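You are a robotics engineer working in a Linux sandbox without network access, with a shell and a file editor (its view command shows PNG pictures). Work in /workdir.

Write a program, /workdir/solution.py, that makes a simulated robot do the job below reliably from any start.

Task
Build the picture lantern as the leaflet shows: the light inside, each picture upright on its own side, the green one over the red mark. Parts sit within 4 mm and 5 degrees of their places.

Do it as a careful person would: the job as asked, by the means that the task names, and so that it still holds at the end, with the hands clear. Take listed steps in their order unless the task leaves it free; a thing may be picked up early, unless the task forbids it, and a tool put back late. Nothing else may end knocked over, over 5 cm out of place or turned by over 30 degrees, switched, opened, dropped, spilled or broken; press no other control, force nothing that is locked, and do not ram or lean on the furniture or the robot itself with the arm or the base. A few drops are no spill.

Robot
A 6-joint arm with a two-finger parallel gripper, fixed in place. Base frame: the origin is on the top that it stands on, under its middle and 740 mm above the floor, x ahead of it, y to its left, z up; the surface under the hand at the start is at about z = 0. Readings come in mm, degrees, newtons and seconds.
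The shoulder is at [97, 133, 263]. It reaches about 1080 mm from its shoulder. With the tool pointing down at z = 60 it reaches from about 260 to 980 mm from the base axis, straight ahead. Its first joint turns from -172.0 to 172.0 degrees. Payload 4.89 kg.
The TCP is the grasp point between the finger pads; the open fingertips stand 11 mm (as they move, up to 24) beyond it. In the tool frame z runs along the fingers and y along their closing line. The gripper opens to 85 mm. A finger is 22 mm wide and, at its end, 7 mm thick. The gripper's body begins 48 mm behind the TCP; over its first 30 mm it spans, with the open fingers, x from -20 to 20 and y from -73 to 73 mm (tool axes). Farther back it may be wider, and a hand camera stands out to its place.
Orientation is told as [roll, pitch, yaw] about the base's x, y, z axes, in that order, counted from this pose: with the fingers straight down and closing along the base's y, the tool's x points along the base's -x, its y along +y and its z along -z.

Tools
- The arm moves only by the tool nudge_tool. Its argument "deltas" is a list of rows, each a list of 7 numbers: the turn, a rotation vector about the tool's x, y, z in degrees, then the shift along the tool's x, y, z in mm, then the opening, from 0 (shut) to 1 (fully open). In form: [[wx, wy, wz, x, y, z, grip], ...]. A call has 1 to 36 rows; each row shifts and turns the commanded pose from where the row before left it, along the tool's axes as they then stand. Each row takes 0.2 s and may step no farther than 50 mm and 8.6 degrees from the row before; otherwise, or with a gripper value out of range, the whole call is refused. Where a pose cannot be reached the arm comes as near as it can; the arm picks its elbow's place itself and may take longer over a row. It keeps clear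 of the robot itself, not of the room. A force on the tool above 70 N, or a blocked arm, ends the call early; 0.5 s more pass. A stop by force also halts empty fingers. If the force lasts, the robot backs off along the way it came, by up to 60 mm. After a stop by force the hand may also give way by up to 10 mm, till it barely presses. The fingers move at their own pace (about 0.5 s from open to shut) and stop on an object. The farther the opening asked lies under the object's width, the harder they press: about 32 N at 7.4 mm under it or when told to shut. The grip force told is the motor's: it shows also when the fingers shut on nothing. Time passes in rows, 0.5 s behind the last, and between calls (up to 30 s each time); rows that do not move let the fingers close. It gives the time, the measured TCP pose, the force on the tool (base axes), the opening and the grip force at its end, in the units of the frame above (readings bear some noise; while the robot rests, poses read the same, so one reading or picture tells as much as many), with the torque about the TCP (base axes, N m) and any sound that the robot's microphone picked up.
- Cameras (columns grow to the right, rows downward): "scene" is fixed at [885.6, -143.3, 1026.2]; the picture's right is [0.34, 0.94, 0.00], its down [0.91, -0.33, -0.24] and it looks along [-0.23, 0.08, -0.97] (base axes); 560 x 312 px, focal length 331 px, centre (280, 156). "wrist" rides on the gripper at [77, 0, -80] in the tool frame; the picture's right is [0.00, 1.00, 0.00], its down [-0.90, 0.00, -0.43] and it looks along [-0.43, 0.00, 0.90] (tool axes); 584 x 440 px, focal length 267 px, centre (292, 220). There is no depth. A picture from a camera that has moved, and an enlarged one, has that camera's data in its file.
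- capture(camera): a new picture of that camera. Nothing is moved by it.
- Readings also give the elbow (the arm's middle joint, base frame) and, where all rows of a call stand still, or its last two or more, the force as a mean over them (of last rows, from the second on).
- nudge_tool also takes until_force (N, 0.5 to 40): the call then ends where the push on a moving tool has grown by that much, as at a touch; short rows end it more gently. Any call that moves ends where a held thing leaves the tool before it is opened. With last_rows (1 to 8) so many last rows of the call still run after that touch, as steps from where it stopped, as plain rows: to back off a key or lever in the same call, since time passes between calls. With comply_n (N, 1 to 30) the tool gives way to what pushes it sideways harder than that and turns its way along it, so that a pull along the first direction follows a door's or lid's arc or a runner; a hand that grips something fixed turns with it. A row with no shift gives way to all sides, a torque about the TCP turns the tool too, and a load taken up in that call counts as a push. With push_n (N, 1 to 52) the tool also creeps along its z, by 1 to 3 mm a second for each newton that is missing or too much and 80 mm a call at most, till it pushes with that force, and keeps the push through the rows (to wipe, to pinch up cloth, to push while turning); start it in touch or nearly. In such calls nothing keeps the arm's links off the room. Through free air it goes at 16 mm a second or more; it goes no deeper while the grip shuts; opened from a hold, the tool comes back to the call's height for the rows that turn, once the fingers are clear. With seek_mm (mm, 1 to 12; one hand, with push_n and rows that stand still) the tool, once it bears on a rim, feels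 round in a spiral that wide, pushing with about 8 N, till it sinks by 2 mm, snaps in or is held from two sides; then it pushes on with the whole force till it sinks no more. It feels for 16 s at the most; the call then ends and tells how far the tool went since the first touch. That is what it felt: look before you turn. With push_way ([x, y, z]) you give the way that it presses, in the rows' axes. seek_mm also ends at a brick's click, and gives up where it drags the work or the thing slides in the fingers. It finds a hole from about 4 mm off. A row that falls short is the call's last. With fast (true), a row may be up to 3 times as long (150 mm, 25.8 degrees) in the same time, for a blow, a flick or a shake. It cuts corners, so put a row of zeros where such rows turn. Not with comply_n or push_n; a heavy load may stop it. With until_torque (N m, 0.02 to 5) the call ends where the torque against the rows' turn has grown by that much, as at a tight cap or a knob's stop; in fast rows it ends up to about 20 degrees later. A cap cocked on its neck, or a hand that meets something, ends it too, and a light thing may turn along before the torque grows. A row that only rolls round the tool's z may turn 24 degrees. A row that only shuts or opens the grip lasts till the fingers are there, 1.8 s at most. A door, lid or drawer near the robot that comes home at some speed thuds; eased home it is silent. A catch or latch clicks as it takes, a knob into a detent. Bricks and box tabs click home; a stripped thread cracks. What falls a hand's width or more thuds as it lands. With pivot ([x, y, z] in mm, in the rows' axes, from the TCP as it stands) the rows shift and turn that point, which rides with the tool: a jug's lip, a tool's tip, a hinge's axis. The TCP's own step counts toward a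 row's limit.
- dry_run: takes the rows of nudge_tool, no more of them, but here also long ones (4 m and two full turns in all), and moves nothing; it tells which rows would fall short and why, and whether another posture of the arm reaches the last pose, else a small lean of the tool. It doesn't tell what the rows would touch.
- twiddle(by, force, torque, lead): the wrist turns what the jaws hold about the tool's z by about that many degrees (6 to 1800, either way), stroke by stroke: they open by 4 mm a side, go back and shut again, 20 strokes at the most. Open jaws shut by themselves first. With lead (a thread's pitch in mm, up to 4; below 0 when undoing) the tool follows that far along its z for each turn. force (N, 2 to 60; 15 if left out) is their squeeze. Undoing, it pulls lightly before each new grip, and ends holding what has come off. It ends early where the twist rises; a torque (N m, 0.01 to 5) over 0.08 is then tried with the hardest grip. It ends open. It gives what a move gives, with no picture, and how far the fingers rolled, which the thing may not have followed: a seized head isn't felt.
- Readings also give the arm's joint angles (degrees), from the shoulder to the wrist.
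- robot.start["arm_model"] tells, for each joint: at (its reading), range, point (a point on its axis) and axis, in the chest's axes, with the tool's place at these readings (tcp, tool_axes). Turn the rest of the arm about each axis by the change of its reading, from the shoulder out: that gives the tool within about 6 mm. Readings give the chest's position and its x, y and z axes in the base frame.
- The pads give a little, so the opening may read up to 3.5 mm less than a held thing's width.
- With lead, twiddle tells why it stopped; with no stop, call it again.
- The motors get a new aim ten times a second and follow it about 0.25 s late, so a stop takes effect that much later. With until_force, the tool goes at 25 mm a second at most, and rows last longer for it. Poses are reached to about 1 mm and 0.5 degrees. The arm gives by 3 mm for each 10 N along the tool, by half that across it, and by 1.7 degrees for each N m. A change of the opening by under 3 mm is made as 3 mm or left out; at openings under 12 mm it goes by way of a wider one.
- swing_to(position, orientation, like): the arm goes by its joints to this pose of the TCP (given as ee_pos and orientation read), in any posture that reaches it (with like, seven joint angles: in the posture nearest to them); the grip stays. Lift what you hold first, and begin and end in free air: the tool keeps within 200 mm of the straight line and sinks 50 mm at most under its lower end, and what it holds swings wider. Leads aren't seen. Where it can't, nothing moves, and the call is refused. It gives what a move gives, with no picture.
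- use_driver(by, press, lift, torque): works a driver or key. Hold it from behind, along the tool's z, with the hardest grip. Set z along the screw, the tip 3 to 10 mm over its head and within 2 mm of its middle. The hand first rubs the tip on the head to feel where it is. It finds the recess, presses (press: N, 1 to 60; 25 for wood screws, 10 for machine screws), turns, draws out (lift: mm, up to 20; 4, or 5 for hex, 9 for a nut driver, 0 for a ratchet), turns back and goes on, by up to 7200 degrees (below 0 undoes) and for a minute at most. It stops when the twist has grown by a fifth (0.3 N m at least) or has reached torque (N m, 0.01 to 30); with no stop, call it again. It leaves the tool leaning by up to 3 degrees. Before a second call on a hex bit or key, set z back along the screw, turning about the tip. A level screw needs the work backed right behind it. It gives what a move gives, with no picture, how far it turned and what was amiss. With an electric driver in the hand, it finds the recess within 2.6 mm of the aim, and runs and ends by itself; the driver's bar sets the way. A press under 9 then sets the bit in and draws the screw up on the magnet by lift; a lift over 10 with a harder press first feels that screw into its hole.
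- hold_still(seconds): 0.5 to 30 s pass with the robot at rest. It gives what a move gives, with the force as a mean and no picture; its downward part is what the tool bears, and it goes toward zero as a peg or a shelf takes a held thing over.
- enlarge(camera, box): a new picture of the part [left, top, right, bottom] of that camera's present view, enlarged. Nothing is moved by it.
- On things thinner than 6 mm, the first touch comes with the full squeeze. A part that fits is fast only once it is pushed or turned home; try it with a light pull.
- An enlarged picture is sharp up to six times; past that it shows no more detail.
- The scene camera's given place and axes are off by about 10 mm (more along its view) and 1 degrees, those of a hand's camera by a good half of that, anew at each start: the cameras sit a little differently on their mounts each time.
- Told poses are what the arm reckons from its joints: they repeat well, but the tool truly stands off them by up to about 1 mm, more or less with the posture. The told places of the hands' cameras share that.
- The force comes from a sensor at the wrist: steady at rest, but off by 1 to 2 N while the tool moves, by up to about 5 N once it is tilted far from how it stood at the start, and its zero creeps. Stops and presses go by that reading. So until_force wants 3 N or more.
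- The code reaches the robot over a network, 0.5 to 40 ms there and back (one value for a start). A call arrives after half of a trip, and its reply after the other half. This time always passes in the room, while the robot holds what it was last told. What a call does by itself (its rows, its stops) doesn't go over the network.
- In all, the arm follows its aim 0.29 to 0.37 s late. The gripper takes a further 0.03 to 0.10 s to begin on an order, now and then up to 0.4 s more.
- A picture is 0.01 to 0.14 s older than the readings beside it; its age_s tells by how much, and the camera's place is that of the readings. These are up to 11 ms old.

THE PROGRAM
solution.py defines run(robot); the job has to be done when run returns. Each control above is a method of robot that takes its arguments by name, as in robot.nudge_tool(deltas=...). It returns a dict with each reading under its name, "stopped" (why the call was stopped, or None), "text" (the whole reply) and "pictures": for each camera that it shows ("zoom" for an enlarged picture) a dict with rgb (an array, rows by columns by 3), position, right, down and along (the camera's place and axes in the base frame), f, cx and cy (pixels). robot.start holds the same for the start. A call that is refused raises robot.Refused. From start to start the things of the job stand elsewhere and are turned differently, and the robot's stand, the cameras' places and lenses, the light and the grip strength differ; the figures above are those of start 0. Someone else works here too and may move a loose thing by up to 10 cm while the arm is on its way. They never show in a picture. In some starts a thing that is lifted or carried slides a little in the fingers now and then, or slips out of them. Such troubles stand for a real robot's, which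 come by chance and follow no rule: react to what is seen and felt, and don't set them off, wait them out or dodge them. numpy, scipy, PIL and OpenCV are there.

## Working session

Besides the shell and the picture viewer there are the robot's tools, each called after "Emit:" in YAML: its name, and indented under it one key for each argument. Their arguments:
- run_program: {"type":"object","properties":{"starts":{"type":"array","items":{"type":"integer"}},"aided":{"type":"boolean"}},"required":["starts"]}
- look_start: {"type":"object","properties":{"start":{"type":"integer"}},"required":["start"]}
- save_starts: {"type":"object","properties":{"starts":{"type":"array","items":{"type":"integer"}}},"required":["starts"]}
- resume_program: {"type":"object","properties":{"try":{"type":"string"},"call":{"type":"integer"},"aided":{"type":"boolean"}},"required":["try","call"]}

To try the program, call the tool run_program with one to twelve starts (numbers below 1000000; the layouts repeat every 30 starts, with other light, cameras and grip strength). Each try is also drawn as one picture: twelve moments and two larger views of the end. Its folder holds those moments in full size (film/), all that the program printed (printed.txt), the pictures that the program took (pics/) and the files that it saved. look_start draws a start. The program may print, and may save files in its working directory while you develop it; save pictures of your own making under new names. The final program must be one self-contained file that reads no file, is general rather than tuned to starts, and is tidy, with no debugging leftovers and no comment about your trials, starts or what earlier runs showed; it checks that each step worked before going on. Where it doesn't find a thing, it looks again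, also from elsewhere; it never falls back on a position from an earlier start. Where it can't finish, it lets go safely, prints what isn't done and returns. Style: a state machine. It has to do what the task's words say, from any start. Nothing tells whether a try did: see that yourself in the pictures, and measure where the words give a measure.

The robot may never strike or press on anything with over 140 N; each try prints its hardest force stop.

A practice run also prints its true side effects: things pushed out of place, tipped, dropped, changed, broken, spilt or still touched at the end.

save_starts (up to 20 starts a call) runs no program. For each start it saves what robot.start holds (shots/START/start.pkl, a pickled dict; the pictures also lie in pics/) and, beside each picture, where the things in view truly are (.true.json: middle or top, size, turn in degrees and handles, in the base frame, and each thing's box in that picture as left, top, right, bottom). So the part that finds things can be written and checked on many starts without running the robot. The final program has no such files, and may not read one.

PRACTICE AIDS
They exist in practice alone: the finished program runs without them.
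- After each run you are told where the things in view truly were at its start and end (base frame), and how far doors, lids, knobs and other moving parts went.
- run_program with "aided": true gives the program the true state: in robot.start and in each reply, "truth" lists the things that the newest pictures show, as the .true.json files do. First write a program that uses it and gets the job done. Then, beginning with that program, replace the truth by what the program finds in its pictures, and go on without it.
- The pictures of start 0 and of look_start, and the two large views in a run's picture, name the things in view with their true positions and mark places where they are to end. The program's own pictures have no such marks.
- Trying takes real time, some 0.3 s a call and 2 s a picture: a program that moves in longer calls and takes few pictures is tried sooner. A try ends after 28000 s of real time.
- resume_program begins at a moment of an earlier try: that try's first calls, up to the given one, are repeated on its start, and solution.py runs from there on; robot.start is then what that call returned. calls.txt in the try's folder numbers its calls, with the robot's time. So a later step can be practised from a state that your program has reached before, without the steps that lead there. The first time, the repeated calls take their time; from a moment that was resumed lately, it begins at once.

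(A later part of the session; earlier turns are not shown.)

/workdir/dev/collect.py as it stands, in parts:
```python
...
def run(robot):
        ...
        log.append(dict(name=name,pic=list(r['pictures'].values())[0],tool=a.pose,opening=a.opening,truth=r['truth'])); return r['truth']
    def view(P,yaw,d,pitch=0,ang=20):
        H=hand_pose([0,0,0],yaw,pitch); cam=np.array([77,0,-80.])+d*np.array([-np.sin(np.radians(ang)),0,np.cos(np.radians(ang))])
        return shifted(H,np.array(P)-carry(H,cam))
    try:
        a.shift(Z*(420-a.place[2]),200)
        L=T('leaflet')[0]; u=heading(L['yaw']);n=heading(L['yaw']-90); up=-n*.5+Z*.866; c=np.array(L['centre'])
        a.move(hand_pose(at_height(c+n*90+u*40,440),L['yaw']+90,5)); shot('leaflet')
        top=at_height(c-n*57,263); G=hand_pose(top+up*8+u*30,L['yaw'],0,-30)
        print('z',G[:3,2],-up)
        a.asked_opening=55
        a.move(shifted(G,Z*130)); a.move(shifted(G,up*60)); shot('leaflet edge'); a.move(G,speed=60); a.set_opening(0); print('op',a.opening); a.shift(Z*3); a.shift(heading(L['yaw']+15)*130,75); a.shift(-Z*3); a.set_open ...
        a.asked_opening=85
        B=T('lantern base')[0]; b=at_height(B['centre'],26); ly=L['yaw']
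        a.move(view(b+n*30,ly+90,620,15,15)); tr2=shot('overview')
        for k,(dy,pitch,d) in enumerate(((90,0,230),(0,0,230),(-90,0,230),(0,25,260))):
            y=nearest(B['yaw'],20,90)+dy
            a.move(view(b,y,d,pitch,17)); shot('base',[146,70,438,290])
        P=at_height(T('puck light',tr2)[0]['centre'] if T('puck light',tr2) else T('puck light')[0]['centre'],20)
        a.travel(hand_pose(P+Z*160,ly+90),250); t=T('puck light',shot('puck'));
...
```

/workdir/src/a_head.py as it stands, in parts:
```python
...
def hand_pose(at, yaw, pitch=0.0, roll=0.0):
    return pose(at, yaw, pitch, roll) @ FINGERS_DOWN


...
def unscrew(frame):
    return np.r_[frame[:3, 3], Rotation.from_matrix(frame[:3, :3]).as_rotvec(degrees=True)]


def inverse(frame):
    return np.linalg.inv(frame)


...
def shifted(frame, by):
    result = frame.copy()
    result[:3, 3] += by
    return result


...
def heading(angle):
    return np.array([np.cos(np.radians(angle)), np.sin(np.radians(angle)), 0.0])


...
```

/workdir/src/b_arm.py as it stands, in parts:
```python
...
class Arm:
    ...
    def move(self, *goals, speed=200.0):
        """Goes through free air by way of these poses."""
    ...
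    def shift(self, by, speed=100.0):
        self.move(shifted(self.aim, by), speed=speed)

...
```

Emit:
run_program:
  starts: [12,2,20]
  aided: true

```text
start 12: the program ran to its end; ended at 9 s after 4 calls; force stops 0; side effects: none; picture: runs/010_start12/film.png
truly, at the start (base frame, mm): lantern base middle [549.0, 47.0, 17.0], turned 72.0 degrees; puck light middle [737.0, -21.0, 13.0], turned 93.0 degrees; lantern roof middle [363.0, -211.0, 34.0], turned 54.0 degrees; grooved post middle [661.0, 210.0, 64.0], turned 43.0 degrees; picture panel middle [794.0, 303.0, 49.0], turned 43.0 degrees; grooved post middle [703.0, 249.0, 64.0], turned 43.0 degrees; picture panel middle [857.0, 235.0, 49.0], turned 43.0 degrees; grooved post middle [722.0, 144.0, 64.0], turned 43.0 degrees; picture panel middle [763.0, 336.0, 49.0], turned 43.0 degrees; grooved post middle [765.0, 183.0, 64.0], turned 43.0 degrees; picture panel middle [824.0, 270.0, 49.0], turned 43.0 degrees; leaflet middle [329.0, 195.0, 133.0], turned 51.0 degrees; lantern panel tray middle [761.0, 241.0, 11.0], turned 43.0 degrees
truly, at the end (base frame, mm): lantern base middle [549.0, 47.0, 17.0], turned 72.0 degrees; puck light middle [737.0, -21.0, 13.0], turned 93.0 degrees; lantern roof middle [363.0, -211.0, 34.0], turned 54.0 degrees; grooved post middle [661.0, 210.0, 64.0], turned 43.0 degrees; picture panel middle [794.0, 303.0, 49.0], turned 43.0 degrees; grooved post middle [703.0, 249.0, 64.0], turned 43.0 degrees; picture panel middle [857.0, 235.0, 49.0], turned 43.0 degrees; grooved post middle [722.0, 144.0, 64.0], turned 43.0 degrees; picture panel middle [763.0, 336.0, 49.0], turned 43.0 degrees; grooved post middle [765.0, 183.0, 64.0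], turned 43.0 degrees; picture panel middle [824.0, 270.0, 49.0], turned 43.0 degrees; leaflet middle [329.0, 195.0, 133.0], turned 51.0 degrees
z [ 0.38857298 -0.3146602  -0.8660254 ] [ 0.38857298 -0.3146602  -0.866     ]
TROUBLE a move ended early (out of reach) clock: 9.4
ee_pos: [330.1, 235.5, 409.6]
orientation: [-22.7, 1.1, 72.9]
force: [-0.2, 0.8, 0.0]
torque: [-0.08, 0.0, -0.02]
opening: 55.1
gripper_force: 0.1
joint angles: [31.2, -27.0, 0.0, 122.0, 109.8, 107.5, -44.1]
elbow: [-109.1, -93.8, 642.0]
out of reach, approached as far as the arm can: row 11 (row 11: the arm would meet the robot's body; short by 8.0 mm and 5.0 degrees)
joints allow a turn about the tool's z of: [210.0, -130.0]
chest position: [-0.2, -0.1, 263.0]
chest axes: [[1.0, 0.0001, 0.0], [-0.0001, 1.0, 0.0], [0.0, 0.0, 1.0]]

start 2: the program ran to its end; ended at 9 s after 4 calls; force stops 0; side effects: none; picture: runs/010_start2/film.png
truly, at the start (base frame, mm): lantern base middle [562.0, -37.0, 17.0], turned 65.0 degrees; puck light middle [354.0, -204.0, 17.0], turned 62.0 degrees; lantern roof middle [269.0, -296.0, 34.0], turned 40.0 degrees; grooved post middle [652.0, 122.0, 64.0], turned 48.0 degrees; picture panel middle [776.0, 227.0, 49.0], turned 48.0 degrees; grooved post middle [690.0, 165.0, 64.0], turned 48.0 degrees; picture panel middle [845.0, 166.0, 49.0], turned 48.0 degrees; grooved post middle [719.0, 62.0, 64.0], turned 48.0 degrees; picture panel middle [741.0, 258.0, 49.0], turned 48.0 degrees; grooved post middle [758.0, 106.0, 64.0], turned 48.0 degrees; picture panel middle [809.0, 198.0, 49.0], turned 48.0 degrees; leaflet middle [358.0, 181.0, 133.0], turned 53.0 degrees; lantern panel tray middle [749.0, 163.0, 11.0], turned 48.0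 degrees
truly, at the end (base frame, mm): lantern base middle [562.0, -37.0, 17.0], turned 65.0 degrees; puck light middle [354.0, -204.0, 17.0], turned 62.0 degrees; lantern roof middle [269.0, -296.0, 34.0], turned 40.0 degrees; grooved post middle [652.0, 122.0, 64.0], turned 48.0 degrees; picture panel middle [776.0, 227.0, 49.0], turned 48.0 degrees; grooved post middle [690.0, 165.0, 64.0], turned 48.0 degrees; picture panel middle [845.0, 166.0, 49.0], turned 48.0 degrees; grooved post middle [719.0, 62.0, 64.0], turned 48.0 degrees; picture panel middle [741.0, 258.0, 49.0], turned 48.0 degrees; grooved post middle [758.0, 106.0, 64.0], turned 48.0 degrees; picture panel middle [809.0, 198.0, 49.0], turned 48.0 degrees; leaflet middle [358.0, 181.0, 133.0], turned 53.0 degrees; label printer lid middle [137.0, 542.0, 279.0], turned to -0.0 degrees (shut 0.0, open 92.0); label printer middle [109.0, 566.0, 195.0], turned -135.0 degrees
truly, parts that move: label printer lid turns from 0 (shut) to 92 (open) degrees: -0 at the start, -0 to -0 on the way, -0 at the end
z [ 0.39931776 -0.30090751 -0.8660254 ] [ 0.39931776 -0.30090751 -0.866     ]
TROUBLE a move ended early (out of reach) clock: 9.3
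ee_pos: [344.7, 231.0, 405.2]
orientation: [-26.2, 0.5, 65.0]
force: [0.7, -0.6, -0.2]
torque: [0.05, 0.08, 0.0]
opening: 55.1
gripper_force: 0.1
joint angles: [32.3, -24.7, 0.0, 122.3, 112.1, 112.0, -35.7]
elbow: [-93.9, -88.9, 649.0]
out of reach, approached as far as the arm can: row 12 (row 12: the arm would meet the robot's body; short by 3.0 mm and 2.0 degrees)
joints allow a turn about the tool's z of: [210.0, -130.0]
chest position: [-0.1, -0.1, 263.0]
chest axes: [[1.0, 0.0, 0.0], [0.0, 1.0, 0.0], [0.0, 0.0, 1.0]]

start 20: the program ran to its end; ended at 68 s after 42 calls; force stops 0; side effects: none; picture: runs/010_start20/film.png
truly, at the start (base frame, mm): lantern base middle [549.0, -57.0, 17.0], turned 50.0 degrees; puck light middle [692.0, -130.0, 13.0], turned 85.0 degrees; lantern roof middle [296.0, -269.0, 34.0], turned 41.0 degrees; grooved post middle [643.0, 120.0, 64.0], turned 45.0 degrees; picture panel middle [774.0, 218.0, 49.0], turned 45.0 degrees; grooved post middle [684.0, 161.0, 64.0], turned 45.0 degrees; picture panel middle [839.0, 153.0, 49.0], turned 45.0 degrees; grooved post middle [707.0, 57.0, 64.0], turned 45.0 degrees; picture panel middle [741.0, 250.0, 49.0], turned 45.0 degrees; grooved post middle [748.0, 98.0, 64.0], turned 45.0 degrees; picture panel middle [805.0, 187.0, 49.0], turned 45.0 degrees; leaflet middle [356.0, 153.0, 133.0], turned 43.0 degrees; label printer middle [110.0, 566.0, 195.0], turned -135.0 degrees
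truly, at the end (base frame, mm): lantern base middle [549.0, -57.0, 17.0], turned 50.0 degrees; puck light middle [692.0, -130.0, 13.0], turned 85.0 degrees; lantern roof middle [296.0, -269.0, 34.0], turned 41.0 degrees; picture panel middle [774.0, 218.0, 49.0], turned 45.0 degrees; grooved post middle [684.0, 161.0, 64.0], turned 45.0 degrees; picture panel middle [839.0, 153.0, 49.0], turned 45.0 degrees; picture panel middle [741.0, 250.0, 49.0], turned 45.0 degrees; grooved post middle [748.0, 98.0, 64.0], turned 45.0 degrees; picture panel middle [805.0, 187.0, 49.0], turned 45.0 degrees; lantern panel tray middle [742.0, 156.0, 11.0], turned 45.0 degrees; leaflet middle [422.0, 267.0, 133.0], turned 43.0 degrees
z [ 0.34099918 -0.36567685 -0.8660254 ] [ 0.34099918 -0.36567685 -0.866     ]
op 2.8
```

```bash
cd /workdir; python3 - <<'E'
s=open('dev/collect.py').read()
s=s.replace("G=hand_pose(top+up*8+u*30","G=hand_pose(top+up*8+u*100").replace("        print('z',G[:3,2],-up)\n","")
s=s.replace("a.move(shifted(G,Z*130)); a.move(shifted(G,up*60));","st=unscrew(inverse(a.aim)@shifted(G,Z*100-u*150)); r=robot.dry_run(deltas=[[float(v) for v in (*st[3:],*st[:3],1)]]); print(r); st=unscrew(inverse(a.aim)@shifted(G,Z*100)); r=robot.dry_run(deltas=[[float(v) for v in (*st[3:],*st[:3],1)]]); print(r); a.move(shifted(G,Z*100)); print(a.text.split('\\n')[7]); a.move(shifted(G,up*60));")
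s=s.replace("a.shift(Z*3); a.shift(heading(L['yaw']+15)*130,75); a.shift(-Z*3);","a.shift(Z*1); a.shift(heading(L['yaw']+15)*130,75); print(a.force); a.shift(-Z*1);")
open('dev/collect.py','w').write(s)
E
cat src/a_head.py src/b_arm.py dev/collect.py > solution.py
```

```text
(no output)
```

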